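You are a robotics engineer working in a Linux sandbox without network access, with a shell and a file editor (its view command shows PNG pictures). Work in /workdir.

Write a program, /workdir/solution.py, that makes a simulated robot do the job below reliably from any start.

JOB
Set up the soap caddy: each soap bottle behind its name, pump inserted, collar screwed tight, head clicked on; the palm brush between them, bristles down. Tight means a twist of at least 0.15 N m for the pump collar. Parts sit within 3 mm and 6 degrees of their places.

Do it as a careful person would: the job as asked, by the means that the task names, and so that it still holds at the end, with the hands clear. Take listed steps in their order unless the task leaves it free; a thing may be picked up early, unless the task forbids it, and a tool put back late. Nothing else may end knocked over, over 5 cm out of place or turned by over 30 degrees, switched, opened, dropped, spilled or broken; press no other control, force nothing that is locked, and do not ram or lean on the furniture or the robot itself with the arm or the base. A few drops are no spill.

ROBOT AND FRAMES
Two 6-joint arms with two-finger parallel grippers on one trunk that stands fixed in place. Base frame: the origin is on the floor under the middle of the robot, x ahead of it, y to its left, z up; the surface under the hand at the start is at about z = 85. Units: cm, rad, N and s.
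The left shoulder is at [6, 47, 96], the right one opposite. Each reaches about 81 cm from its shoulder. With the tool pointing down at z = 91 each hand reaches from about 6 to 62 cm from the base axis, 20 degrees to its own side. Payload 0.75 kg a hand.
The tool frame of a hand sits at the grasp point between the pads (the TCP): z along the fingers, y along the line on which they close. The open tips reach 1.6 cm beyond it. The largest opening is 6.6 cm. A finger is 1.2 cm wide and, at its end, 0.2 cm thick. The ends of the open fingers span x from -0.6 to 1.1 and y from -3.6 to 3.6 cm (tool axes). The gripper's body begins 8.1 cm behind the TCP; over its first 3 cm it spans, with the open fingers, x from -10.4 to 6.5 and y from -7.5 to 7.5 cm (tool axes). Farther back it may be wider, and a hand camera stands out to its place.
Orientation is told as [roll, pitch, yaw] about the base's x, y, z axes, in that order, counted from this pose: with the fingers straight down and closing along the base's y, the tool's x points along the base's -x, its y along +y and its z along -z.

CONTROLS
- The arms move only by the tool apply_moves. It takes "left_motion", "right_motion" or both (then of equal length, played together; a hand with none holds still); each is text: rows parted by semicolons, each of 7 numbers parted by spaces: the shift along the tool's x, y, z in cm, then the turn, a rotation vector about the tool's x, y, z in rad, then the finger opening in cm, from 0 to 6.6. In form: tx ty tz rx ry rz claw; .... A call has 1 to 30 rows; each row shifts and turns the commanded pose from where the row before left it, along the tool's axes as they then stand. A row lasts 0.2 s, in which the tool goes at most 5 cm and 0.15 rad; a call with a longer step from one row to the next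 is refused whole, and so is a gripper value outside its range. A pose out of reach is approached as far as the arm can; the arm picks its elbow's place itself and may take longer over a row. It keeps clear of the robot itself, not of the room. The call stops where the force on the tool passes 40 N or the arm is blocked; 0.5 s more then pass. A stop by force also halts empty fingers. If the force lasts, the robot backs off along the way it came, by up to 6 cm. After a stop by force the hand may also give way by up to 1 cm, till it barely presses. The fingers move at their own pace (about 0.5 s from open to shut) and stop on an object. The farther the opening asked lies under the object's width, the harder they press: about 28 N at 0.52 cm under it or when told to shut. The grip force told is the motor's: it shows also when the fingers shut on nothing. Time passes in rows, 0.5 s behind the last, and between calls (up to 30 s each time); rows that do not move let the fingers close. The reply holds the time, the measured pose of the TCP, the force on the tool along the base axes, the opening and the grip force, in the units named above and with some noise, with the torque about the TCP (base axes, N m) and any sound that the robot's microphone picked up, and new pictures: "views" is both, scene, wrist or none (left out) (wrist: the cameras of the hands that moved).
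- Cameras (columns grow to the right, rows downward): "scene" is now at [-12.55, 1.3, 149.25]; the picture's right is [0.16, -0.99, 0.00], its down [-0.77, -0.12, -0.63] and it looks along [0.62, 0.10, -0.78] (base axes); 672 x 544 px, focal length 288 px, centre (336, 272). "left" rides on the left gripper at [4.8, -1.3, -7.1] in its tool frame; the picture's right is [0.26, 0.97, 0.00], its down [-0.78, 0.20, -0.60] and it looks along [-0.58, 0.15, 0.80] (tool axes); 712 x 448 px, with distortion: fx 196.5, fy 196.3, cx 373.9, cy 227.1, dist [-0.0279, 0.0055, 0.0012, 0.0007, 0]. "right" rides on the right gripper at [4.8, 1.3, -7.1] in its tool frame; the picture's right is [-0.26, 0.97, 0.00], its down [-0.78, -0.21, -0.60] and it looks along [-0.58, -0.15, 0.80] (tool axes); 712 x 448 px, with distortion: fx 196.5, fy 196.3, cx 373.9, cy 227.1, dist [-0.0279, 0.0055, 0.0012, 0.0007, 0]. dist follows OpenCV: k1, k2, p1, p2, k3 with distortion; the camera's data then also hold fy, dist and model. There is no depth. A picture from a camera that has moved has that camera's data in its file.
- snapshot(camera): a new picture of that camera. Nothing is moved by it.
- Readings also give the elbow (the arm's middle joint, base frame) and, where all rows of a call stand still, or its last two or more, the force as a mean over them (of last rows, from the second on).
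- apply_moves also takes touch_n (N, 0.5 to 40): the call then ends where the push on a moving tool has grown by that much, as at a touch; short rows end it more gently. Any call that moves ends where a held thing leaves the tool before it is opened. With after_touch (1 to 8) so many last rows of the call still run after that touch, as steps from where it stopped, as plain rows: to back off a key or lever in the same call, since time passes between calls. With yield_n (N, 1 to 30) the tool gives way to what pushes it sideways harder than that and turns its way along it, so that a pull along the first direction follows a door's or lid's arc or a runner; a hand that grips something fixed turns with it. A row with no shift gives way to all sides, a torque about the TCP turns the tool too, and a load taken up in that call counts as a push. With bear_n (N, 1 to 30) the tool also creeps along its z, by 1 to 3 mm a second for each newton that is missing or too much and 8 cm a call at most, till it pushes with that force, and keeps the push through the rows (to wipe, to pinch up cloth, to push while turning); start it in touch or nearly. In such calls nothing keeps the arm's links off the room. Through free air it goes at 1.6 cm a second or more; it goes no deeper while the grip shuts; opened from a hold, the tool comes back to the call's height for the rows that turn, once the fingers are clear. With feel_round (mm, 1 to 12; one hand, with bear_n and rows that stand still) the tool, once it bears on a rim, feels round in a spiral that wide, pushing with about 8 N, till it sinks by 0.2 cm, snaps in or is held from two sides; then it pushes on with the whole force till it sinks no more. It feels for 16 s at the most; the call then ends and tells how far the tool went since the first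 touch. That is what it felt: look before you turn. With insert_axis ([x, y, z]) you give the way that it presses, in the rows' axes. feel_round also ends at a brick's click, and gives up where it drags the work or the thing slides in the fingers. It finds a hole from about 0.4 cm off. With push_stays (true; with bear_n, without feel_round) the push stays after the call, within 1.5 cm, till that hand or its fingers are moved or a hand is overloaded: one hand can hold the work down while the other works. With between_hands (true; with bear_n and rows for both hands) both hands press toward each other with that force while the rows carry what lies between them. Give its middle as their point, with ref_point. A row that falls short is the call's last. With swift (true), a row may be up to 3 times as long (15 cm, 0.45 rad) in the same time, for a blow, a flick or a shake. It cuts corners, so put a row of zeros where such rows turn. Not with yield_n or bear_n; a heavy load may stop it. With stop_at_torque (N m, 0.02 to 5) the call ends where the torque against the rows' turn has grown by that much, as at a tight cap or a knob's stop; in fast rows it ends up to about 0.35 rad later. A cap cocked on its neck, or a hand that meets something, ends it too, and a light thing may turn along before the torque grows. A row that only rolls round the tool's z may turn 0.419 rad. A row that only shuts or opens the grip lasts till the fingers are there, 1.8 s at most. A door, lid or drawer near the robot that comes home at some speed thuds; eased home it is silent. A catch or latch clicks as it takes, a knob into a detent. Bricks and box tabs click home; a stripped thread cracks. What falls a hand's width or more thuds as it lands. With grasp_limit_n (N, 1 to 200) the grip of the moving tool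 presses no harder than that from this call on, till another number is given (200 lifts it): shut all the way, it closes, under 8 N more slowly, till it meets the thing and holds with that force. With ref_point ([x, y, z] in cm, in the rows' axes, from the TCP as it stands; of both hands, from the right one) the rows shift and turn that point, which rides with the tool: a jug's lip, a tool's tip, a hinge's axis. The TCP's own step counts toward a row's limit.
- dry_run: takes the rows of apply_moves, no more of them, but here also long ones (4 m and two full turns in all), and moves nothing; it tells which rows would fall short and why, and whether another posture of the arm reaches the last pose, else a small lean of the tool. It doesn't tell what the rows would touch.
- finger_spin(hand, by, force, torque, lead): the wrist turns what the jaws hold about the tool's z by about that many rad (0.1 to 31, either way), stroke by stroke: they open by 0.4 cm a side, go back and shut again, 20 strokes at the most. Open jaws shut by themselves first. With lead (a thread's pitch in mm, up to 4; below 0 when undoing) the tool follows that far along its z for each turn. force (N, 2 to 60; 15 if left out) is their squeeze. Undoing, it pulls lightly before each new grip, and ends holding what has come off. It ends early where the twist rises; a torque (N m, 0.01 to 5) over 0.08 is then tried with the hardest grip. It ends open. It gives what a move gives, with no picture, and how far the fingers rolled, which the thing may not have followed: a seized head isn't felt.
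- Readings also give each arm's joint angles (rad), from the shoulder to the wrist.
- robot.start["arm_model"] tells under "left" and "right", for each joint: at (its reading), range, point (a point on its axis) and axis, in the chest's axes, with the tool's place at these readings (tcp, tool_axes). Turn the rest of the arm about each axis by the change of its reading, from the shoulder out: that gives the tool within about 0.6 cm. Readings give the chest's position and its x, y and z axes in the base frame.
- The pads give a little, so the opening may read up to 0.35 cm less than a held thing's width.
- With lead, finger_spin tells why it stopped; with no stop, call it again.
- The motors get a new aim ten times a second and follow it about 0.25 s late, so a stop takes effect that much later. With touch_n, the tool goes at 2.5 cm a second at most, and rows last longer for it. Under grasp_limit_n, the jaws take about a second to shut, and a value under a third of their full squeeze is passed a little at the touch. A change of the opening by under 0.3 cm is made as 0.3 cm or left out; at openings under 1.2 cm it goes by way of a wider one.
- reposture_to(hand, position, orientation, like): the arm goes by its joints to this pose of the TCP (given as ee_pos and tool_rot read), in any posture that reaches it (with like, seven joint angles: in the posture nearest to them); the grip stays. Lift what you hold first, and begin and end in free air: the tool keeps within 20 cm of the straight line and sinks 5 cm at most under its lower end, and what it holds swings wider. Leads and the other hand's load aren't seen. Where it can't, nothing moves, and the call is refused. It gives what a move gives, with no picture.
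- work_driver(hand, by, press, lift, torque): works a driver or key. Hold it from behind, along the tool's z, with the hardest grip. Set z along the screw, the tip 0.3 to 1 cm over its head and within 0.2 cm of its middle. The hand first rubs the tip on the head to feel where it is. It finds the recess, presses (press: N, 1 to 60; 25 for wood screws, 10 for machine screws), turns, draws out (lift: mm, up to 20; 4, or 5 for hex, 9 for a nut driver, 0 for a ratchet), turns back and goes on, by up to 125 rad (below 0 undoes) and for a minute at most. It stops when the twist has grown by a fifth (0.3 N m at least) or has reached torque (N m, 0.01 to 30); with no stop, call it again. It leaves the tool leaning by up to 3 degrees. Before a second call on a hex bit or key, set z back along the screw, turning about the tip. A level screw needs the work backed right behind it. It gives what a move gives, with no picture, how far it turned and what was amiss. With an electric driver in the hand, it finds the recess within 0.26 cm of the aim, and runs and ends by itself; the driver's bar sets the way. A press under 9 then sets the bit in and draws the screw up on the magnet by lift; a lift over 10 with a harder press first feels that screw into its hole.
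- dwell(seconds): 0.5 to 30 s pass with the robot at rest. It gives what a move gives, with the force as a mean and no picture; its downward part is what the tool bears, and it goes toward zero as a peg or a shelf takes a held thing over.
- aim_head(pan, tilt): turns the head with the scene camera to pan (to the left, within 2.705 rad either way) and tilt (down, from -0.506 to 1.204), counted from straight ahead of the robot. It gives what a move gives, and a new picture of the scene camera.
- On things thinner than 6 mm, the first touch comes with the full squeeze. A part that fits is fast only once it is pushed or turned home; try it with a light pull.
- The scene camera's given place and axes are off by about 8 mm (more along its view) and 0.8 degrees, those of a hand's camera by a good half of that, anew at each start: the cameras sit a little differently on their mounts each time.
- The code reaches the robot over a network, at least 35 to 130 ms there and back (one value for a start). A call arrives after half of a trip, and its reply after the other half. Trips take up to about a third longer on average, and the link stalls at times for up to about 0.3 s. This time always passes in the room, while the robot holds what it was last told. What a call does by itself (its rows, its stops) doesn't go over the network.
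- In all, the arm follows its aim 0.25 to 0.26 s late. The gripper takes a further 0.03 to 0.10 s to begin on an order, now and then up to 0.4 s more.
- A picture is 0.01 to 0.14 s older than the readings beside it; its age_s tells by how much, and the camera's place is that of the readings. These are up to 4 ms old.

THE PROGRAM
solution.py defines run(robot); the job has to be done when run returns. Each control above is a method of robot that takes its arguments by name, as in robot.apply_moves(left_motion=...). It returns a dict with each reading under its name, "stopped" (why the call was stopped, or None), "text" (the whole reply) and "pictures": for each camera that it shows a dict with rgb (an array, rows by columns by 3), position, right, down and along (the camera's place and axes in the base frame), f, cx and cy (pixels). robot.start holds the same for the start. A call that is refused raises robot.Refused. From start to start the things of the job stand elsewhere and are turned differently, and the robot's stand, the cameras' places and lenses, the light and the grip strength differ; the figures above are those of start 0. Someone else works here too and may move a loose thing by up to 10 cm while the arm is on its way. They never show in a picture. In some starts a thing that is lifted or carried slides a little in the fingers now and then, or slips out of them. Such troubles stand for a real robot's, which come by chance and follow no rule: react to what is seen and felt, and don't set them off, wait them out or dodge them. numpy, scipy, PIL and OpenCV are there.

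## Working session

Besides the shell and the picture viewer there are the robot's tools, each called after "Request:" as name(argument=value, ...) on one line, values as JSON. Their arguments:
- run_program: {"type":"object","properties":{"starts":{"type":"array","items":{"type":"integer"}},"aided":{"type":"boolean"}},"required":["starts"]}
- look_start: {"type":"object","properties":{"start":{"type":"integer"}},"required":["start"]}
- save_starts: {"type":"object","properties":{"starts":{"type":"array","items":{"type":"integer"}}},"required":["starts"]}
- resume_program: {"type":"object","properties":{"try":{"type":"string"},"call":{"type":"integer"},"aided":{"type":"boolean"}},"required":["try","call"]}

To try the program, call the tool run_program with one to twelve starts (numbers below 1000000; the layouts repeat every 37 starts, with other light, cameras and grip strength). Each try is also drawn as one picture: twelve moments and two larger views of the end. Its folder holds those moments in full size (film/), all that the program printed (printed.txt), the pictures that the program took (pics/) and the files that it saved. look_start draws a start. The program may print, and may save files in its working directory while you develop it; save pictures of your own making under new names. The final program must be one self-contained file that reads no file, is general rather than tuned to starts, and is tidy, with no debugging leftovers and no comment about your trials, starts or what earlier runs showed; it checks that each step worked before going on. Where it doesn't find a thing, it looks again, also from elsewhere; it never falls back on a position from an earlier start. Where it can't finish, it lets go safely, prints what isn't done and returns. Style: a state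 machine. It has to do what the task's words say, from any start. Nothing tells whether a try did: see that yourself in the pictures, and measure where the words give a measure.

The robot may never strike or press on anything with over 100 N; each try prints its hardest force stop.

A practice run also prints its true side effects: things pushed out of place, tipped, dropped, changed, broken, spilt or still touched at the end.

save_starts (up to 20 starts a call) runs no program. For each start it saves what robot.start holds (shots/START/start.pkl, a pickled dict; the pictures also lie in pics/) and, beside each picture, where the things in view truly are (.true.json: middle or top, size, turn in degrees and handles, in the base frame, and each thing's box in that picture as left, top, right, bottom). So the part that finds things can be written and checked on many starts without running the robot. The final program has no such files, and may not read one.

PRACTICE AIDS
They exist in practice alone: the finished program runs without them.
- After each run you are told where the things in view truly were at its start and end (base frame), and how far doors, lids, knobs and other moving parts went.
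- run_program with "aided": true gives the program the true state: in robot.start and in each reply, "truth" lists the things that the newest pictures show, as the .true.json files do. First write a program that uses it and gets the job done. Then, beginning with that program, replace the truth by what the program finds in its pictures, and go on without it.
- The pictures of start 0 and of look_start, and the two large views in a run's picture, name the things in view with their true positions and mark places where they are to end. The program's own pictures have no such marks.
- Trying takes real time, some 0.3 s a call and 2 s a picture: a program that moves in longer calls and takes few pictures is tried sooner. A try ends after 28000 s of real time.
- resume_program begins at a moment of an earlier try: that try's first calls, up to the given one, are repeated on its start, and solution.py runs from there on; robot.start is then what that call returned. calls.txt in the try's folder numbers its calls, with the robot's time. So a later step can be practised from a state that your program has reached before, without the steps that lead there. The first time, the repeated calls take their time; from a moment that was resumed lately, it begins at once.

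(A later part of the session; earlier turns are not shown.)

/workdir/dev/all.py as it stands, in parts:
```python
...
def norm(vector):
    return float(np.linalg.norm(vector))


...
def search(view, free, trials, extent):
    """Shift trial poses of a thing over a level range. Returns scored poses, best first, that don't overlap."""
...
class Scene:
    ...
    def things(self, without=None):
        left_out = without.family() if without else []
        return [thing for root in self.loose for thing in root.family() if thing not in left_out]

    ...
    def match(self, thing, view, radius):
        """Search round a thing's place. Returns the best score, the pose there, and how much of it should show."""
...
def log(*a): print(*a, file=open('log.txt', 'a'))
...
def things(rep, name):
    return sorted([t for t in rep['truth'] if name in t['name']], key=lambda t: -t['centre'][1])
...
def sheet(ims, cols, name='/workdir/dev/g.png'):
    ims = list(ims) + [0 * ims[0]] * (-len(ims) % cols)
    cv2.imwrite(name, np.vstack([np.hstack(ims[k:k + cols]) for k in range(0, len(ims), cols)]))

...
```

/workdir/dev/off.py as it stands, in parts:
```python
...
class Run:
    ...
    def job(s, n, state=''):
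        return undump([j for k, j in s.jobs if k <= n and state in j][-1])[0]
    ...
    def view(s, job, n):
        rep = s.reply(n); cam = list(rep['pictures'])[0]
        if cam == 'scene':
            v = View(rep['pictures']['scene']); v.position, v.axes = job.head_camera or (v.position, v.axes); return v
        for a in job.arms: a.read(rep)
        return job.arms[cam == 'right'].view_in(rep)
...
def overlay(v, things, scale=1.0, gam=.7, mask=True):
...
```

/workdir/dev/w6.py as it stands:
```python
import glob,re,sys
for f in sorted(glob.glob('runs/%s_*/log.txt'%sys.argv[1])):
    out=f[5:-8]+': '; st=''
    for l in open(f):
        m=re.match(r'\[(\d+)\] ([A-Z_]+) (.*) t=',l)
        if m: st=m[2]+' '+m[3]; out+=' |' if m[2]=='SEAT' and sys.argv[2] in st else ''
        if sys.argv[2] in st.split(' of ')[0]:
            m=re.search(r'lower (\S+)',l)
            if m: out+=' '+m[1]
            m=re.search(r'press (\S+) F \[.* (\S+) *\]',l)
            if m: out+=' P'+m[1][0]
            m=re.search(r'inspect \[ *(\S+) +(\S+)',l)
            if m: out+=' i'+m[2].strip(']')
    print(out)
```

Request:
run_program(starts=[14,18,21,3,16,22,23,24,26,30], aided=true)

```text
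start 14: the program ran to its end; ended at 1078 s after 643 calls; force stops 0; side effects: none; picture: runs/028_start14/film.png
truly, at the start (base frame, cm): soap caddy middle [57.7, 0.6, 86.5], turned -92.0 degrees; dish soap bottle middle [52.2, 33.7, 90.8], turned -64.0 degrees; pump insert middle [47.9, -15.9, 91.9], turned -69.0 degrees; hand soap bottle middle [54.5, 19.7, 90.8], turned -105.0 degrees; pump insert middle [49.9, -21.1, 91.9], turned -69.0 degrees; palm brush middle [73.5, -25.2, 88.7], turned 178.0 degrees; pump collar middle [40.6, 8.8, 85.9], turned -96.0 degrees; pump head middle [46.2, -1.8, 86.1], turned -178.0 degrees; pump collar middle [46.1, 12.5, 85.9], turned -165.0 degrees; pump head middle [48.9, -8.3, 86.1], turned -102.0 degrees; pump stand middle [48.9, -18.5, 89.7], turned -69.0 degrees
truly, at the end (base frame, cm): soap caddy middle [57.6, 0.5, 86.5], turned -91.0 degrees; dish soap bottle middle [57.7, 8.0, 91.6], turned -67.0 degrees; pump insert middle [57.8, 8.1, 94.9], turned -46.0 degrees; hand soap bottle middle [57.5, -7.0, 91.6], turned -114.0 degrees; pump insert middle [57.5, -7.1, 94.9], turned -84.0 degrees; palm brush middle [57.6, 0.4, 89.5], turned 139.0 degrees; pump collar middle [57.5, -7.0, 97.1], turned -109.0 degrees; pump head middle [57.0, 9.0, 100.9], turned -140.0 degrees; pump collar middle [57.7, 8.0, 97.1], turned 108.0 degrees; pump head middle [56.7, -8.0, 100.9], turned -40.0 degrees; pump stand middle [48.7, -18.5, 89.7], turned -70.0 degrees
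truly, parts that move: rice cooker heat dial turns from 210 (shut) to 0 (open) degrees: 210 at the start, 210 to 210 on the way, 210 at the end; left store cupboard door turns from 0 (shut) to 108 (open) degrees: 0 at the start, 0 to 0 on the way, 0 at the end; right store cupboard door turns from 0 (shut) to 108 (open) degrees: 0 at the start, 0 to 0 on the way, 0 at the end

start 18: the program ran to its end; ended at 1343 s after 762 calls; force stops 0; side effects: none; picture: runs/028_start18/film.png
truly, at the start (base frame, cm): soap caddy middle [53.1, 12.8, 86.5], turned -89.0 degrees; dish soap bottle middle [49.8, 39.9, 90.8], turned -17.0 degrees; pump insert middle [53.5, -11.3, 91.9], turned -101.0 degrees; hand soap bottle middle [55.1, 30.6, 90.8], turned -65.0 degrees; pump insert middle [52.5, -16.8, 91.9], turned -101.0 degrees; palm brush middle [43.3, -12.7, 88.7], turned -95.0 degrees; pump collar middle [43.5, 17.7, 85.9], turned -92.0 degrees; pump head middle [43.0, 9.2, 86.1], turned -66.0 degrees; pump collar middle [43.0, 30.1, 85.9], turned -57.0 degrees; pump head middle [43.7, -2.1, 86.1], turned -85.0 degrees; pump stand middle [53.0, -14.0, 89.7], turned -101.0 degrees
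truly, at the end (base frame, cm): soap caddy middle [53.1, 12.8, 86.5], turned -89.0 degrees; dish soap bottle middle [53.0, 20.3, 91.6], turned -38.0 degrees; pump insert middle [53.0, 20.3, 94.9], turned -69.0 degrees; hand soap bottle middle [53.1, 5.4, 91.6], turned -92.0 degrees; pump insert middle [53.1, 5.4, 94.9], turned -109.0 degrees; palm brush middle [53.2, 12.7, 89.5], turned -17.0 degrees; pump collar middle [53.0, 20.3, 97.1], turned -105.0 degrees; pump head middle [51.9, 20.7, 100.9], turned -110.0 degrees; pump collar middle [53.1, 5.4, 97.1], turned 176.0 degrees; pump head middle [52.0, 6.0, 100.9], turned -120.0 degrees; pump stand middle [52.9, -14.0, 89.7], turned -102.0 degrees
truly, parts that move: rice cooker heat dial turns from 210 (shut) to 0 (open) degrees: 210 at the start, 210 to 210 on the way, 210 at the end; left store cupboard door turns from 0 (shut) to 108 (open) degrees: 0 at the start, 0 to 0 on the way, 0 at the end; right store cupboard door turns from 0 (shut) to 108 (open) degrees: 0 at the start, 0 to 0 on the way, 0 at the end
Setback in CARRY: the seat of the insert is not where it was seen
Setback in PICK: the brush is not where it was seen
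Setback in PICK: the brush is not where it was seen

start 21: the program ran to its end; ended at 955 s after 551 calls; force stops 0; side effects: none; picture: runs/028_start21/film.png
truly, at the start (base frame, cm): soap caddy middle [50.0, 1.1, 86.5], turned -105.0 degrees; dish soap bottle middle [45.2, 30.4, 90.8], turned 35.0 degrees; pump insert middle [53.4, -21.1, 91.9], turned -89.0 degrees; hand soap bottle middle [37.7, 21.3, 90.8], turned -102.0 degrees; pump insert middle [53.5, -26.7, 91.9], turned -89.0 degrees; palm brush middle [41.5, -20.1, 88.7], turned -72.0 degrees; pump collar middle [37.2, 6.7, 85.9], turned -135.0 degrees; pump head middle [36.5, -0.9, 86.1], turned -83.0 degrees; pump collar middle [45.7, 18.6, 85.9], turned 106.0 degrees; pump head middle [39.4, -7.3, 86.1], turned -83.0 degrees
truly, at the end (base frame, cm): soap caddy middle [49.9, 1.1, 86.5], turned -105.0 degrees; dish soap bottle middle [51.9, 8.3, 91.6], turned 14.0 degrees; pump insert middle [47.9, -6.2, 94.9], turned -72.0 degrees; hand soap bottle middle [47.9, -6.2, 91.6], turned 136.0 degrees; pump insert middle [51.9, 8.4, 94.9], turned -82.0 degrees; palm brush middle [50.1, 1.2, 89.5], turned -122.0 degrees; pump collar middle [51.9, 8.3, 97.1], turned -143.0 degrees; pump head middle [51.1, 9.2, 100.9], turned -131.0 degrees; pump collar middle [47.9, -6.2, 97.1], turned 159.0 degrees; pump head middle [47.1, -7.1, 100.9], turned -41.0 degrees; pump stand middle [53.4, -24.0, 89.7], turned -89.0 degrees; sink stopper middle [64.0, 35.0, 86.9], turned -90.0 degrees
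truly, parts that move: rice cooker heat dial turns from 210 (shut) to 0 (open) degrees: 210 at the start, 210 to 210 on the way, 210 at the end; left store cupboard door turns from 0 (shut) to 108 (open) degrees: 0 at the start, 0 to 0 on the way, 0 at the end; right store cupboard door turns from 0 (shut) to 108 (open) degrees: 0 at the start, 0 to 0 on the way, 0 at the end

start 3: the program ran to its end; ended at 997 s after 588 calls; force stops 0; side effects: none; picture: runs/028_start3/film.png
truly, at the start (base frame, cm): soap caddy middle [49.0, 7.6, 86.5], turned -90.0 degrees; dish soap bottle middle [50.6, 40.3, 90.8], turned 29.0 degrees; pump insert middle [55.0, -14.1, 91.9], turned -94.0 degrees; hand soap bottle middle [48.2, 29.0, 90.8], turned -89.0 degrees; pump insert middle [54.6, -19.7, 91.9], turned -94.0 degrees; palm brush middle [45.1, -21.3, 88.7], turned -25.0 degrees; pump collar middle [37.7, 11.9, 85.9], turned 105.0 degrees; pump head middle [37.0, 3.3, 86.1], turned 47.0 degrees; pump collar middle [36.2, 18.2, 85.9], turned -73.0 degrees; pump head middle [36.5, -6.5, 86.1], turned 22.0 degrees; scrubbing brush middle [65.7, 28.1, 89.2], turned -20.0 degrees
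truly, at the end (base frame, cm): soap caddy middle [48.9, 7.3, 86.5], turned -90.0 degrees; dish soap bottle middle [48.9, 14.8, 91.6], turned -1.0 degrees; pump insert middle [48.8, 0.0, 94.9], turned -58.0 degrees; hand soap bottle middle [48.9, -0.1, 91.6], turned -100.0 degrees; pump insert middle [48.8, 14.9, 94.9], turned -99.0 degrees; palm brush middle [48.9, 7.4, 89.5], turned -45.0 degrees; pump collar middle [48.9, 14.8, 97.1], turned 103.0 degrees; pump head middle [49.9, 14.3, 100.8], turned 60.0 degrees; pump collar middle [48.9, -0.1, 97.1], turned 154.0 degrees; pump head middle [49.6, -0.9, 100.8], turned 41.0 degrees; pump stand middle [54.7, -16.8, 89.7], turned -95.0 degrees; sink stopper middle [64.0, 40.0, 86.9], turned -90.0 degrees
truly, parts that move: rice cooker heat dial turns from 210 (shut) to 0 (open) degrees: 210 at the start, 210 to 210 on the way, 210 at the end; left store cupboard door turns from 0 (shut) to 108 (open) degrees: 0 at the start, 0 to 0 on the way, 0 at the end; right store cupboard door turns from 0 (shut) to 108 (open) degrees: 0 at the start, 0 to 0 on the way, 0 at the end

start 16: the program ran to its end; ended at 1045 s after 615 calls; force stops 0; side effects: none; picture: runs/028_start16/film.png
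truly, at the start (base frame, cm): soap caddy middle [50.7, 4.3, 86.5], turned -104.0 degrees; dish soap bottle middle [40.5, 43.9, 90.8], turned 73.0 degrees; pump insert middle [56.9, -16.3, 91.9], turned -115.0 degrees; hand soap bottle middle [50.4, 21.7, 90.8], turned -98.0 degrees; pump insert middle [54.5, -21.4, 91.9], turned -115.0 degrees; palm brush middle [45.2, -14.6, 88.7], turned -10.0 degrees; pump collar middle [37.6, 16.2, 85.9], turned 154.0 degrees; pump head middle [36.9, 4.3, 86.1], turned -65.0 degrees; pump collar middle [42.1, 28.3, 85.9], turned 61.0 degrees; pump head middle [40.2, -4.5, 86.1], turned -88.0 degrees; pump stand middle [55.7, -18.9, 89.7], turned -115.0 degrees; scrubbing brush middle [65.7, 28.1, 89.2], turned -20.0 degrees; sink stopper middle [64.0, 40.0, 86.9], turned -90.0 degrees
truly, at the end (base frame, cm): soap caddy middle [50.7, 4.3, 86.5], turned -105.0 degrees; dish soap bottle middle [52.7, 11.6, 91.6], turned 41.0 degrees; pump insert middle [48.7, -2.9, 94.9], turned -111.0 degrees; hand soap bottle middle [48.7, -2.9, 91.6], turned -125.0 degrees; pump insert middle [52.7, 11.6, 94.9], turned -85.0 degrees; palm brush middle [50.8, 4.3, 89.5], turned -10.0 degrees; pump collar middle [52.7, 11.6, 97.1], turned 144.0 degrees; pump head middle [51.9, 12.3, 100.9], turned -131.0 degrees; pump collar middle [48.7, -2.9, 97.1], turned -93.0 degrees; pump head middle [48.0, -3.8, 100.9], turned -41.0 degrees; pump stand middle [55.7, -19.1, 89.7], turned -114.0 degrees; sink stopper middle [64.0, 40.0, 86.9], turned -90.0 degrees; scrubbing brush middle [65.7, 28.1, 89.2], turned -20.0 degrees
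truly, parts that move: rice cooker heat dial turns from 210 (shut) to 0 (open) degrees: 210 at the start, 210 to 210 on the way, 210 at the end; left store cupboard door turns from 0 (shut) to 108 (open) degrees: 0 at the start, 0 to 0 on the way, 0 at the end; right store cupboard door turns from 0 (shut) to 108 (open) degrees: 0 at the start, 0 to 0 on the way, 0 at the end

start 22: the program ran to its end; ended at 1034 s after 599 calls; force stops 0; side effects: none; picture: runs/028_start22/film.png
truly, at the start (base frame, cm): soap caddy middle [46.4, 17.4, 86.5], turned -82.0 degrees; dish soap bottle middle [33.7, 43.7, 90.8], turned 136.0 degrees; pump insert middle [50.7, -6.1, 91.9], turned -113.0 degrees; hand soap bottle middle [43.9, 36.0, 90.8], turned 141.0 degrees; pump insert middle [48.5, -11.3, 91.9], turned -113.0 degrees; palm brush middle [38.0, -12.5, 88.7], turned -45.0 degrees; pump collar middle [34.7, 21.1, 85.9], turned 83.0 degrees; pump head middle [32.8, 11.7, 86.1], turned -102.0 degrees; pump collar middle [32.7, 28.5, 85.9], turned -119.0 degrees; pump head middle [34.9, 6.5, 86.1], turned -80.0 degrees; pump stand middle [49.6, -8.7, 89.7], turned -113.0 degrees; scrubbing brush middle [60.7, 38.1, 89.2], turned -20.0 degrees
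truly, at the end (base frame, cm): soap caddy middle [46.2, 17.0, 86.5], turned -83.0 degrees; dish soap bottle middle [45.4, 24.5, 91.6], turned 117.0 degrees; hand soap bottle middle [47.0, 9.6, 91.6], turned 112.0 degrees; pump insert middle [47.1, 9.6, 94.9], turned -169.0 degrees; palm brush middle [46.3, 17.0, 89.5], turned -5.0 degrees; pump collar middle [45.4, 24.5, 97.1], turned 92.0 degrees; pump head middle [44.3, 25.1, 100.9], turned -121.0 degrees; pump collar middle [47.0, 9.6, 97.1], turned -148.0 degrees; pump head middle [46.2, 10.3, 100.9], turned -131.0 degrees; scrubbing brush middle [60.7, 38.1, 89.2], turned -20.0 degrees; sink stopper middle [59.0, 50.0, 86.9], turned -90.0 degrees
truly, parts that move: rice cooker heat dial turns from 210 (shut) to 0 (open) degrees: 210 at the start, 210 to 210 on the way, 210 at the end; left store cupboard door turns from 0 (shut) to 108 (open) degrees: 0 at the start, 0 to 0 on the way, 0 at the end; right store cupboard door turns from 0 (shut) to 108 (open) degrees: 0 at the start, 0 to 0 on the way, 0 at the end

start 23: the program ran to its end; ended at 876 s after 509 calls; force stops 0; side effects: none; picture: runs/028_start23/film.png
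truly, at the start (base frame, cm): soap caddy middle [46.5, 7.0, 86.5], turned -79.0 degrees; dish soap bottle middle [40.1, 36.5, 90.8], turned -139.0 degrees; pump insert middle [36.2, -11.1, 91.9], turned -85.0 degrees; hand soap bottle middle [38.7, 24.9, 90.8], turned -76.0 degrees; pump insert middle [36.7, -16.7, 91.9], turned -85.0 degrees; palm brush middle [36.7, -26.9, 88.7], turned -75.0 degrees; pump collar middle [36.5, 11.3, 85.9], turned 130.0 degrees; pump head middle [34.8, 3.8, 86.1], turned -78.0 degrees; pump collar middle [46.2, 25.7, 85.9], turned -57.0 degrees; pump head middle [32.3, -2.8, 86.1], turned -41.0 degrees; pump stand middle [36.4, -13.9, 89.7], turned -85.0 degrees; scrubbing brush middle [60.7, 28.1, 89.2], turned -20.0 degrees
truly, at the end (base frame, cm): soap caddy middle [46.4, 6.9, 86.5], turned -78.0 degrees; dish soap bottle middle [44.8, 14.2, 91.6], turned -170.0 degrees; pump insert middle [44.8, 14.3, 94.9], turned -36.0 degrees; hand soap bottle middle [47.9, -0.4, 91.6], turned -119.0 degrees; pump insert middle [47.9, -0.4, 94.9], turned -84.0 degrees; palm brush middle [46.5, 6.9, 89.5], turned -85.0 degrees; pump collar middle [44.8, 14.2, 97.1], turned 110.0 degrees; pump head middle [43.8, 14.9, 100.9], turned -120.0 degrees; pump collar middle [47.9, -0.4, 97.1], turned -44.0 degrees; pump head middle [48.6, -1.4, 100.8], turned 31.0 degrees; pump stand middle [36.5, -13.8, 89.7], turned -86.0 degrees; sink stopper middle [59.0, 40.0, 86.9], turned -90.0 degrees; scrubbing brush middle [60.7, 28.1, 89.2], turned -20.0 degrees
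truly, parts that move: rice cooker heat dial turns from 210 (shut) to 0 (open) degrees: 210 at the start, 210 to 210 on the way, 210 at the end; left store cupboard door turns from 0 (shut) to 108 (open) degrees: 0 at the start, 0 to 0 on the way, 0 at the end; right store cupboard door turns from 0 (shut) to 108 (open) degrees: 0 at the start, 0 to 0 on the way, 0 at the end

start 24: the program ran to its end; ended at 941 s after 537 calls; force stops 0; side effects: none; picture: runs/028_start24/film.png
truly, at the start (base frame, cm): soap caddy middle [45.0, 2.0, 86.5], turned -104.0 degrees; dish soap bottle middle [34.8, 31.3, 90.8], turned 80.0 degrees; pump insert middle [49.9, -20.3, 91.9], turned -79.0 degrees; hand soap bottle middle [40.7, 23.0, 90.8], turned -152.0 degrees; pump insert middle [51.0, -25.8, 91.9], turned -79.0 degrees; palm brush middle [39.1, -21.1, 88.7], turned -101.0 degrees; pump collar middle [34.4, 7.7, 85.9], turned -89.0 degrees; pump head middle [32.7, 0.6, 86.1], turned -130.0 degrees; pump collar middle [34.0, 14.0, 85.9], turned -73.0 degrees; pump head middle [33.0, -9.4, 86.1], turned -128.0 degrees; pump stand middle [50.4, -23.1, 89.7], turned -79.0 degrees; scrubbing brush middle [60.7, 23.1, 89.2], turned -20.0 degrees; dish cloth middle [66.2, -3.2, 85.3], its own corners [[52.5, 9.0, 85.5], [53.8, -15.9, 85.3], [78.8, -14.9, 85.5], [77.7, 10.0, 85.4]], 100% lying open
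truly, at the end (base frame, cm): soap caddy middle [44.9, 1.7, 86.5], turned -104.0 degrees; dish soap bottle middle [46.7, 9.1, 91.6], turned 68.0 degrees; pump insert middle [46.7, 9.1, 94.9], turned 19.0 degrees; hand soap bottle middle [43.1, -5.6, 91.6], turned -151.0 degrees; pump insert middle [43.1, -5.7, 94.9], turned -60.0 degrees; palm brush middle [45.0, 1.7, 89.5], turned -156.0 degrees; pump collar middle [46.7, 9.1, 97.1], turned -99.0 degrees; pump head middle [45.6, 9.8, 100.8], turned -120.0 degrees; pump collar middle [43.1, -5.6, 97.1], turned -104.0 degrees; pump head middle [42.5, -6.7, 100.9], turned -30.0 degrees; pump stand middle [50.4, -23.0, 89.7], turned -79.0 degrees; sink stopper middle [59.0, 35.0, 86.9], turned -90.0 degrees; scrubbing brush middle [60.7, 23.1, 89.2], turned -20.0 degrees
truly, parts that move: rice cooker heat dial turns from 210 (shut) to 0 (open) degrees: 210 at the start, 210 to 210 on the way, 210 at the end; left store cupboard door turns from 0 (shut) to 108 (open) degrees: 0 at the start, 0 to 0 on the way, 0 at the end; right store cupboard door turns from 0 (shut) to 108 (open) degrees: 0 at the start, 0 to 0 on the way, 0 at the end

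start 26: the program ran to its end; ended at 1032 s after 598 calls; force stops 0; side effects: none; picture: runs/028_start26/film.png
truly, at the start (base frame, cm): soap caddy middle [50.1, -0.7, 86.5], turned -98.0 degrees; dish soap bottle middle [42.7, 27.7, 90.8], turned -107.0 degrees; pump insert middle [49.5, -26.8, 91.9], turned -67.0 degrees; hand soap bottle middle [48.7, 15.6, 90.8], turned -76.0 degrees; pump insert middle [51.7, -32.0, 91.9], turned -67.0 degrees; palm brush middle [37.4, -26.5, 88.7], turned -27.0 degrees; pump collar middle [38.1, -0.9, 85.9], turned -73.0 degrees; pump head middle [50.8, -16.8, 86.1], turned 149.0 degrees; pump collar middle [39.0, 6.5, 85.9], turned -19.0 degrees; pump head middle [42.6, -15.4, 86.1], turned -78.0 degrees; pump stand middle [50.6, -29.4, 89.7], turned -67.0 degrees; scrubbing brush middle [65.7, 18.1, 89.2], turned -20.0 degrees; dish cloth middle [71.2, -8.2, 85.3], its own corners [[57.5, 4.0, 85.5], [58.8, -20.9, 85.3], [83.8, -19.9, 85.5], [82.7, 5.0, 85.4]], 100% lying open; rice cooker heat dial middle [78.3, -26.0, 90.2], turned to 210.0 degrees (shut 210.0, open 0.0)
truly, at the end (base frame, cm): soap caddy middle [50.0, -0.5, 86.5], turned -99.0 degrees; dish soap bottle middle [51.1, 6.8, 91.6], turned -115.0 degrees; pump insert middle [48.8, -8.0, 94.9], turned -40.0 degrees; hand soap bottle middle [48.8, -8.0, 91.6], turned -9.0 degrees; pump insert middle [51.1, 6.9, 94.9], turned -61.0 degrees; palm brush middle [50.0, -0.5, 89.5], turned -59.0 degrees; pump collar middle [48.8, -8.0, 97.1], turned -96.0 degrees; pump head middle [49.5, -7.0, 100.8], turned 140.0 degrees; pump collar middle [51.1, 6.8, 97.1], turned -20.0 degrees; pump head middle [50.5, 5.9, 100.9], turned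 -29.0 degrees; pump stand middle [50.4, -29.4, 89.7], turned -67.0 degrees; sink stopper middle [64.0, 30.0, 86.9], turned -90.0 degrees
truly, parts that move: rice cooker heat dial turns from 210 (shut) to 0 (open) degrees: 210 at the start, 210 to 210 on the way, 210 at the end; left store cupboard door turns from 0 (shut) to 108 (open) degrees: 0 at the start, 0 to 0 on the way, 0 at the end; right store cupboard door turns from 0 (shut) to 108 (open) degrees: 0 at the start, 0 to 0 on the way, 0 at the end

start 30: the program ran to its end; ended at 1115 s after 655 calls; force stops 0; side effects: none; picture: runs/028_start30/film.png
truly, at the start (base frame, cm): soap caddy middle [47.0, 13.0, 86.5], turned -89.0 degrees; dish soap bottle middle [39.4, 39.3, 90.8], turned -124.0 degrees; pump insert middle [47.2, -3.0, 91.9], turned -86.0 degrees; hand soap bottle middle [40.5, 30.9, 90.8], turned -86.0 degrees; pump insert middle [47.6, -8.6, 91.9], turned -86.0 degrees; palm brush middle [41.6, -17.9, 88.7], turned 30.0 degrees; pump collar middle [33.9, 15.4, 85.9], turned -101.0 degrees; pump head middle [38.7, 9.9, 86.1], turned -94.0 degrees; pump collar middle [32.6, 21.4, 85.9], turned -121.0 degrees; pump head middle [39.4, -6.6, 86.1], turned -115.0 degrees; pump stand middle [47.4, -5.8, 89.7], turned -86.0 degrees; scrubbing brush middle [60.7, 33.1, 89.2], turned -20.0 degrees; sink stopper middle [59.0, 45.0, 86.9], turned -90.0 degrees; dish cloth middle [66.2, 6.8, 85.3], its own corners [[52.5, 19.0, 85.5], [53.8, -5.9, 85.3], [78.8, -5.0, 85.5], [77.7, 20.0, 85.4]], 100% lying open
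truly, at the end (base frame, cm): soap caddy middle [47.1, 13.0, 86.5], turned -89.0 degrees; dish soap bottle middle [46.8, 20.5, 91.6], turned -167.0 degrees; hand soap bottle middle [47.2, 5.4, 91.6], turned -100.0 degrees; pump insert middle [47.2, 5.4, 94.9], turned -96.0 degrees; palm brush middle [47.1, 13.0, 89.5], turned 64.0 degrees; pump collar middle [46.8, 20.5, 97.1], turned -122.0 degrees; pump head middle [46.2, 21.4, 100.9], turned -139.0 degrees; pump collar middle [47.2, 5.4, 97.1], turned -133.0 degrees; pump head middle [46.3, 6.2, 100.9], turned -130.0 degrees; scrubbing brush middle [60.7, 33.1, 89.2], turned -20.0 degrees; sink stopper middle [59.0, 45.0, 86.9], turned -90.0 degrees
truly, parts that move: rice cooker heat dial turns from 210 (shut) to 0 (open) degrees: 210 at the start, 210 to 210 on the way, 210 at the end; left store cupboard door turns from 0 (shut) to 108 (open) degrees: 0 at the start, 0 to 0 on the way, 0 at the end; right store cupboard door turns from 0 (shut) to 108 (open) degrees: 0 at the start, 0 to 0 on the way, 0 at the end
```

```bash
cd /workdir && for s in 14 18 21 3 16 22 23 24 26 30; do echo "== $s: $(grep -c SETBACK runs/028_start$s/log.txt) setbacks; $(tail -1 runs/028_start$s/log.txt); clicks: $(grep -c 'press True' runs/028_start$s/log.txt) / $(grep -c ' press ' runs/028_start$s/log.txt)"; grep SETBACK runs/028_start$s/log.txt | cut -c1-200; done; python3 dev/w6.py 028 head 2>&1 | tail -25
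```

```text
== 14: 0 setbacks; end [643] t=None cpu=63; clicks: 2 / 2
== 18: 3 setbacks; end [762] t=None cpu=126; clicks: 2 / 2
  SETBACK the seat of the insert is not where it was seen ['carry:1937']
  SETBACK the brush is not where it was seen ['pick:1875', 'grasp:1889', 'lose_sight_of:1914']
  SETBACK the brush is not where it was seen ['pick:1875', 'grasp:1899', 'lose_sight_of:1914']
== 21: 0 setbacks; end [551] t=None cpu=54; clicks: 2 / 2
== 3: 0 setbacks; end [588] t=None cpu=54; clicks: 2 / 2
== 16: 0 setbacks; end [615] t=None cpu=54; clicks: 2 / 2
== 22: 0 setbacks; end [599] t=None cpu=62; clicks: 2 / 2
== 23: 0 setbacks; end [509] t=None cpu=54; clicks: 2 / 2
== 24: 0 setbacks; end [537] t=None cpu=55; clicks: 2 / 2
== 26: 0 setbacks; end [598] t=None cpu=64; clicks: 2 / 2
== 30: 0 setbacks; end [655] t=None cpu=75; clicks: 2 / 2
028_start14:  | 0.94 PT i0.06 | 1.04 PT i0.09
028_start16:  | 0.91 PT i0.07 | 0.72 PT i0.09
028_start18:  | 0.76 PT i0.11 | 1.25 1.1 PT i0.04
028_start21:  | 0.92 PT i0.08 | 1.04 PT i0.08
028_start22:  | 0.62 PT i0.04 | 0.58 PT i0.15
028_start23:  | 0.85 PT i-0.03 | 0.96 PT i0.11
028_start24:  | 0.72 PT i0.09 | 0.61 PT i0.03
028_start26:  | 0.92 PT i0.08 | -0.09 i0.02 | 0.98 PT i0.09
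028_start3:  | 0.62 PT i0.09 | 1.0 PT i-0.
028_start30:  | 0.59 PT i0.08 | 0.71 PT i0.13
```

View /workdir/runs/028_start18/film.png

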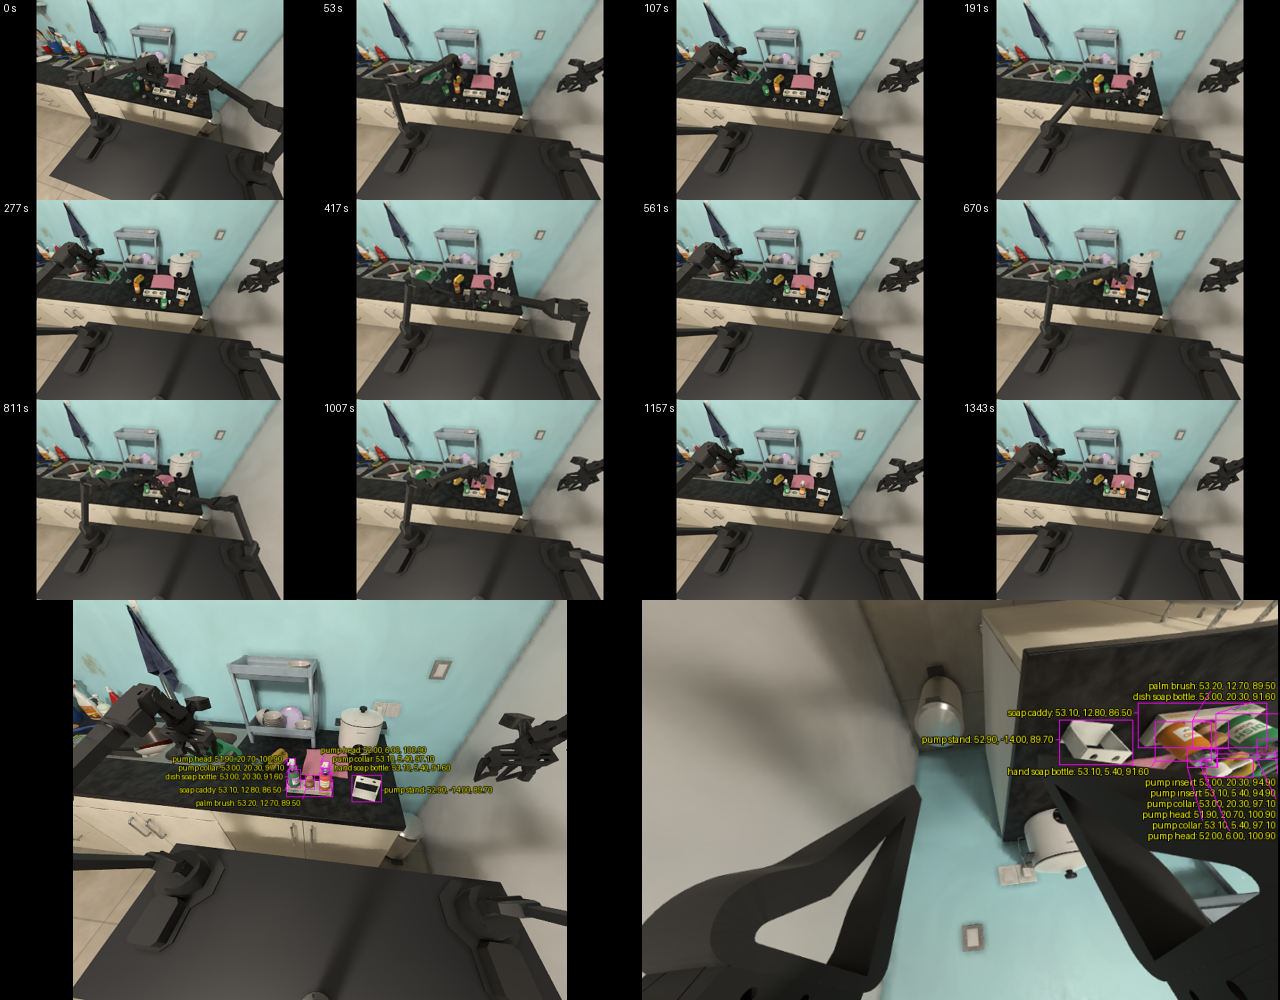

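```bash
cd /workdir && L=runs/028_start18/log.txt; grep -n SETBACK $L | cut -c1-80; n=$(grep -n SETBACK $L | head -1 | cut -d: -f1); sed -n "$((n-22)),$((n+22))p" $L | cut -c1-170; echo ......; n=$(grep -n SETBACK $L | sed -n 2p | cut -d: -f1); sed -n "$((n-14)),\$p" $L | grep -v '   fit 0.[0-3]' | cut -c1-150 | head -90
```

```text
95:  SETBACK the seat of the insert is not where it was seen ['carry:1937']
585:  SETBACK the brush is not where it was seen ['pick:1875', 'grasp:1889', 'lo
638:  SETBACK the brush is not where it was seen ['pick:1875', 'grasp:1899', 'lo
  [83]    fit 0.25 1 stand:59.3,-85.7,0.1 y50
  [83]    fit 0.42 3 insert:-4.5,-1.0,-0.1
  [83]    fit 0.72 3 insert:-1.7,-2.0,1.7
  [83] locate True 3 stand:0.7,0.7,0.0 y1 insert:-1.7,-2.0,1.7
  [85] grip left 0 0.92
  [86]    fit 0.64 1 insert:-3.1,-2.4,2.4
[87] CARRY seat the insert of the dish bottle t=195.4 cpu=41
  [89]    fit 0.65 1 insert:2.0,-0.7,8.6 t16
  [89]    fit 0.86 1 insert:2.9,-0.8,7.9 t16
  [89]    fit 0.87 1 insert:3.0,-0.8,7.9 t16
  [89]    fit 0.87 1 insert:2.9,-0.8,8.0 t16
  [89]    fit 0.8 1 insert:3.1,-0.9,7.8 t16
  [89]    fit 0.59 1 insert:6.1,-2.2,4.7 t16
  [89]    fit 0.64 1 insert:1.6,-0.2,8.4 t16
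  [89]    fit 0.43 1 insert:-1.5,1.3,1.1 t16
  [89]    fit 0.33 1 insert:11.0,-5.8,-4.2 t16
  [89]    fit 0.4 1 insert:-2.5,1.6,2.7 t16
  [89] hold 0.9 True insert:2.9,-0.8,8.0 t16 tilt 14.3
  [89]    fit 0.0 1 caddy:0.5,-0.6,-0.0 y-0
  [89]    fit 0.28 1 dish bottle:-0.9,-3.0,-0.6
  [89]    fit 0.32 1 dish bottle:3.4,-3.7,0.4
  [89] locate False 1 caddy:0.5,-0.6,-0.0 y-0 dish bottle:1.8,-1.6,-0.0
  SETBACK the seat of the insert is not where it was seen ['carry:1937']
[89] RECOVER seat the insert of the dish bottle t=199.6 cpu=41
[89] SURVEY seat the insert of the dish bottle t=199.6 cpu=41
  [90] stock caddy:0.5,-0.6,-0.0 y-0 dish bottle:1.8,-1.6,-0.0 stand:0.7,0.7,0.0 y1 insert:0.8,1.2,0.0 hand bottle:-0.5,0.3,0.0 brush:9.8,-0.5,0.0 collar:2.0,-4.2,0.0 col
[90] CARRY seat the insert of the dish bottle t=None cpu=42
  [92]    fit 0.83 1 insert:2.9,-0.6,8.6 t20
  [92] hold 0.9 True insert:2.9,-0.6,8.6 t20 tilt 18.2
  [92]    fit 0.0 1 caddy:0.5,-0.6,-0.0 y-0
  [92]    fit 0.82 1 dish bottle:9.0,-3.4,1.7
  [92]    fit 0.86 1 dish bottle:9.1,-3.4,1.7
  [92] locate True 1 caddy:0.5,-0.6,-0.0 y-0 dish bottle:9.1,-3.4,1.7
[92] SEAT seat the insert of the dish bottle t=202.5 cpu=42
  [94]    fit 0.86 1 insert:2.7,-1.7,2.0 t2
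  [94] hold 0.9 True insert:2.7,-1.7,2.0 t2 tilt 0.9
  [94]    fit 0.0 1 dish bottle:9.1,-3.4,1.7
  [94] refine dish bottle:9.1,-3.4,1.7
  [111] lower -0.01 xy [-0.058 -0.035] F [-1.87  0.12  6.33]
[111] LET_GO seat the insert of the dish bottle t=227.5 cpu=42
  [113] grip left 3.2 3.22
  [115]    fit 0.87 1 insert:4.2,-2.2,1.5
  [115]    fit 0.35 1 insert:5.7,-2.6,8.8
  [115]    fit 0.3 1 insert:6.5,-2.7,16.7
  [116] inspect [ 0.87 -0.03] insert:8.1,-3.4,1.7
......
  [612] inspect [0.77 0.04] head:1.5,-2.2,0.0 y0 t3
[612] SURVEY seat the head of the hand bottle t=1010.2 cpu=77
  [614] stock caddy:-0.4,-1.3,-0.1 y1 dish bottle:-1.7,-1.3,-0.1 insert:-1.7,-1.2,-0.1 collar:-1.6,-1.2,-0.1 head:-1.9,-1.1,-0.1 y1 t2 hand bottle:1.5
[614] CHOOSE seat the head of the hand bottle t=None cpu=77
[614] PLAN seat the brush t=None cpu=77
[614] PICK seat the brush t=None cpu=78
  [618] locate False 1 brush:9.8,-0.5,0.0
  [622] locate False 2 brush:9.8,-0.5,0.0
  SETBACK the brush is not where it was seen ['pick:1875', 'grasp:1889', 'lose_sight_of:1914']
[622] RECOVER seat the brush t=1034.4 cpu=79
[622] SURVEY seat the brush t=1034.4 cpu=79
  [624] stock caddy:-0.4,-1.3,-0.1 y1 dish bottle:-1.7,-1.3,-0.1 insert:-1.7,-1.2,-0.1 collar:-1.6,-1.2,-0.1 head:-1.9,-1.1,-0.1 y1 t2 hand bottle:1.5
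[624] CHOOSE seat the brush t=None cpu=79
[624] SEEK seat the brush t=None cpu=79
  [633]    fit 0.89 4 brush:-0.9,-1.4,0.3
  [633]    fit 0.89 4 brush:-0.9,-1.4,0.3
  [633]    fit 0.89 4 brush:-0.9,-1.4,0.3
  [633]    fit 0.88 4 brush:-0.9,-1.4,0.3
  [633]    fit 0.47 4 brush:-2.0,-0.3,65.1
  [633]    fit 0.47 4 brush:-2.0,-0.3,65.1
  [633]    fit 0.47 4 brush:-2.0,-0.3,65.1
  [633]    fit 0.47 4 brush:-1.9,-0.4,65.0
  [642]    fit 0.82 4 brush:-0.3,-0.8,0.9
  [642]    fit 0.82 4 brush:-0.3,-0.8,0.9
  [642]    fit 0.82 4 brush:-0.3,-0.8,0.9
  [642]    fit 0.82 4 brush:-0.3,-0.8,0.9
[642] CHOOSE seat the brush t=1100.8 cpu=100
[642] PLAN seat the brush t=1100.8 cpu=100
[642] PICK seat the brush t=1100.8 cpu=100
  [648]    fit 0.51 1 brush:-3.6,-1.0,1.9
  [648]    fit 0.52 1 brush:-3.3,-1.3,1.8
  [648] locate True 1 brush:-3.6,-1.0,1.9
  [652]    fit 0.59 2 brush:-1.0,-3.3,1.7
  [652]    fit 0.54 2 brush:-1.0,-3.1,1.7
  [652] locate True 2 brush:-1.0,-3.3,1.7
  [657] locate False 3 brush:-1.0,-3.3,1.7
  SETBACK the brush is not where it was seen ['pick:1875', 'grasp:1899', 'lose_sight_of:1914']
[657] RECOVER seat the brush t=1148.1 cpu=102
[657] SURVEY seat the brush t=1148.1 cpu=102
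  [661] stock caddy:-0.4,-1.3,-0.1 y1 dish bottle:-1.7,-1.3,-0.1  collar:-1.6,-1.2,-0.1 head:-1.9,-1.1,-0.1 y1 t2 hand bottle:1.5,-2.8,-0.1  collar:0.
[661] CHOOSE seat the brush t=None cpu=103
[661] SEEK seat the brush t=None cpu=103
  [669]    fit 0.88 4 brush:-0.8,-1.2,1.1
  [669]    fit 0.88 4 brush:-0.8,-1.2,1.1
  [669]    fit 0.88 4 brush:-0.8,-1.2,1.1
  [669]    fit 0.88 4 brush:-0.8,-1.2,1.1
  [669]    fit 0.4 4 brush:-1.4,-1.2,65.9
  [669]    fit 0.4 4 brush:-1.4,-1.2,65.9
  [669]    fit 0.4 4 brush:-1.4,-1.2,65.9
  [669]    fit 0.4 4 brush:-1.4,-1.2,65.8
  [677]    fit 0.8 4 brush:-0.7,-1.2,0.3
  [677]    fit 0.8 4 brush:-0.7,-1.2,0.3
  [677]    fit 0.81 4 brush:-0.7,-1.2,0.3
  [677]    fit 0.81 4 brush:-0.7,-1.2,0.3
[677] CHOOSE seat the brush t=1209.3 cpu=121
[677] PLAN seat the brush t=1209.3 cpu=121
[677] PICK seat the brush t=1209.3 cpu=122
  [682]    fit 0.52 1 brush:-3.2,-1.6,1.6
  [682]    fit 0.55 1 brush:-2.7,-2.2,1.6
  [682] locate True 1 brush:-3.2,-1.6,1.6
  [686]    fit 0.59 2 brush:-1.3,-3.5,1.7
  [686]    fit 0.59 2 brush:-1.3,-3.6,1.7
  [686] locate True 2 brush:-1.3,-3.5,1.7
  [691]    fit 0.41 3 brush:-2.8,-2.3,2.0
  [691] locate True 3 brush:-1.4,-3.5,1.9
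  [693] grip left 0 2.94
[695] CARRY seat the brush t=1257.6 cpu=124
  [699]    fit 0.87 1 brush:3.0,0.6,8.1 t17
  [699] hold 2.94 True brush:3.0,0.6,8.1 t17 tilt 17.4
  [699]    fit 0.95 1 caddy:1.0,-4.0,-0.6 y-1
  [699] locate True 1 caddy:1.0,-4.0,-0.6 y-1
  [701]    fit 0.83 1 brush:1.9,0.7,7.6 t17
  [701] hold 2.94 True brush:1.9,0.7,7.6 t17 tilt 17.2
  [701]    fit 0.82 2 caddy:0.4,-0.9,-0.4 y-1
  [701] locate True 2 caddy:0.4,-0.9,-0.4 y-1
[701] SEAT seat the brush t=1266.7 cpu=124
  [705]    fit 0.82 1 brush:3.1,3.1,1.4 t4
  [705]    fit 0.87 1 brush:2.9,3.0,1.5 t4
  [705]    fit 0.87 1 brush:2.9,3.0,1.5 t4
  [705]    fit 0.76 1 brush:1.2,2.4,1.7 t4
  [705]    fit 0.88 1 brush:2.9,3.0,1.5 t4
  [705]    fit 0.87 1 brush:2.9,3.0,1.5 t4
  [705]    fit 0.75 1 brush:1.0,2.4,1.7 t4
  [705] hold 2.94 True brush:3.1,3.1,1.4 t4 tilt 1.1
  [705] refine caddy:0.4,-0.9,-0.4 y-1
  [710] lower 2.18 xy [0.282 0.006] F [-4.1  2.  10.2]
  [713]    fit 0.76 1 brush:3.0,2.7,1.8 t3
  [713]    fit 0.64 1 brush:7.7,3.3,3.4 t3
  [713]    fit 0.76 1 brush:2.9,2.7,1.9 t3
  [713]    fit 0.76 1 brush:2.9,2.7,1.8 t3
```

```bash
cd /workdir/dev && cat > x1.py <<'EOF'
from off import *
r=Run(28,18); ims=[]
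for n,k,st in ((89,90,'SURVEY'),(92,92,'SEAT'),(618,642,'PICK'),(622,642,'PICK'),(652,677,'PICK'),(657,677,'PICK')):
    j=r.job(k,st); v=r.view(j,n)
    ims.append(overlay(v,j.scene.things(),0.85))
sheet(ims,2)
EOF
python3 x1.py; cd ..; sed -n 700,760p runs/028_start18/log.txt | grep -v '   fit' | cut -c1-140
```

```text
  [701] locate True 2 caddy:0.4,-0.9,-0.4 y-1
[701] SEAT seat the brush t=1266.7 cpu=124
  [705] hold 2.94 True brush:3.1,3.1,1.4 t4 tilt 1.1
  [705] refine caddy:0.4,-0.9,-0.4 y-1
  [710] lower 2.18 xy [0.282 0.006] F [-4.1  2.  10.2]
  [713] hold 2.94 True brush:2.9,2.7,1.8 t3 tilt 1.4
  [713] refine caddy:1.0,-0.9,-0.3 y-1
  [717] lower 2.24 xy [ 0.162 -0.048] F [-3.3  2.2  7.1]
  [720] hold 2.91 True brush:3.4,3.3,1.6 t3 tilt 0.4
  [720] refine caddy:1.1,-0.9,-0.3 y-0
  [725] lower 2.24 xy [0.25  0.012] F [-3.8  2.6 11.2]
  [728] hold 2.91 True brush:2.6,2.6,3.2 t5 tilt 4.0
  [728] refine caddy:1.1,-0.9,-0.3 y-0
  [732] lower 2.36 xy [ 0.061 -0.147] F [0.4 0.7 6.4]
  [735] hold 2.91 True brush:3.3,2.9,1.9 t2 tilt 0.5
```

View /workdir/dev/g.png

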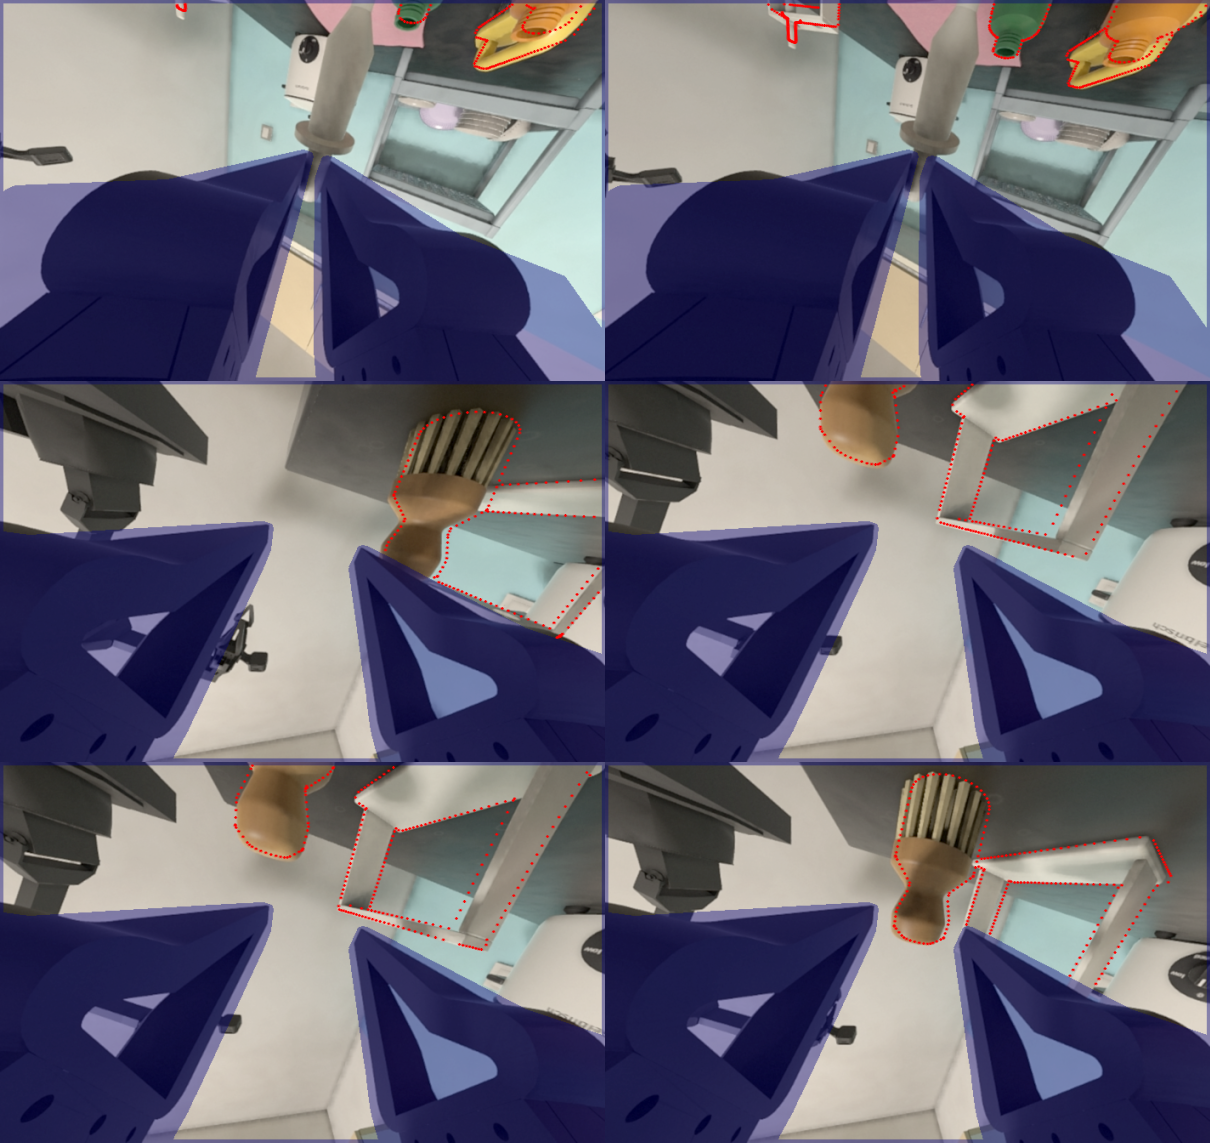

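```bash
cd /workdir/dev && cat > x2.py <<'EOF'
import sys,glob,re,collections
import numpy as np
rows=collections.defaultdict(list)
for run in sys.argv[1:]:
  for d in sorted(glob.glob(f'/workdir/runs/{run}_start*')):
    hold=base=None; att=0; first=None; nv=None
    for l in open(d+'/log.txt'):
        m=re.match(r'\[(\d+)\] (\w+) ',l)
        if m:
            if m[2]=='SEAT': att=0; first=None; n0=m[1]
            if m[2] in('LET_GO','RECOVER') and first:
                rows[first[0]].append((att,first[1],first[2],first[3],d.split('/')[-1]+'@'+n0,first[4])); first=None
        m=re.search(r'hold [\d.]+ \w+ ([a-z ]+):(-?[\d.]+),(-?[\d.]+),(-?[\d.]+)( y-?\d+)?( t\d+)? tilt ([\d.]+)',l)
        if m: hold=(m[1],np.array([float(m[2]),float(m[3])]),float(m[6][2:]) if m[6] else 0)
        m=re.search(r'refine ([a-z ]+):(-?[\d.]+),(-?[\d.]+)',l)
        if m: base=np.array([float(m[2]),float(m[3])])
        m=re.search(r'locate \w+ (\d)',l)
        if m: nv=int(m[1])
        if ' lower ' in l and hold:
            att+=1
            if first is None: first=(hold[0],hold[1]-base,base,hold[2],nv)
for k,v in rows.items():
    print(k,len(v),'attempts',collections.Counter(x[0] for x in v),'rel err pct',np.percentile([np.linalg.norm(x[1]) for x in v],[50,80,95,100]).round(1),'tilt',np.percentile([x[3] for x in v],[50,90,100]))
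    for x in v:
        if x[0]>1 or np.linalg.norm(x[1])>3: print('   ',x[4],'att',x[0],'rel',x[1].round(1),'base',x[2],'tilt',x[3],'views',x[5])
EOF
python3 x2.py 027 028
```

```text
dish bottle 16 attempts Counter({1: 16}) rel err pct [ 0.7  1.1  4.  10.1] tilt [0. 0. 2.]
    028_start18@131 att 1 rel [-9.3  4. ] base [ 9.1 -3.4] tilt 2.0 views 3
insert 20 attempts Counter({1: 20}) rel err pct [0.9 1.9 4.1 6.6] tilt [0.  0.2 6. ]
    028_start18@92 att 1 rel [-6.4  1.7] base [ 9.1 -3.4] tilt 2.0 views 1
    028_start26@97 att 1 rel [4. 0.] base [-8.6  5.4] tilt 6.0 views 2
collar 20 attempts Counter({1: 18, 2: 2}) rel err pct [0.8 1.4 2.  2.3] tilt [0. 2. 5.]
    028_start18@384 att 2 rel [-0.8  0.2] base [ 0.8 -0.9] tilt 2.0 views 2
    028_start23@321 att 2 rel [-0.5  1.3] base [1.6 3.1] tilt 0 views 2
hand bottle 14 attempts Counter({1: 13, 2: 1}) rel err pct [1.1 1.5 2.4 2.4] tilt [ 0.  0. 10.]
    028_start16@291 att 2 rel [-0.2  1.2] base [-3.   1.2] tilt 10.0 views 2
head 21 attempts Counter({1: 20, 2: 1}) rel err pct [0.9 1.2 1.6 1.7] tilt [0. 0. 5.]
    028_start18@586 att 2 rel [-0.3  1.2] base [ 0.4 -0.8] tilt 0 views 2
brush 10 attempts Counter({1: 7, 2: 2, 6: 1}) rel err pct [1.3 2.4 3.7 4.8] tilt [0.  3.1 4. ]
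    028_start18@701 att 6 rel [2.7 4. ] base [ 0.4 -0.9] tilt 4.0 views 2
    028_start26@573 att 2 rel [-2.   1.3] base [-8.2  3.2] tilt 0 views 2
    028_start30@626 att 2 rel [-1.8 -0.4] base [ 3.  -3.6] tilt 3.0 views 2
```

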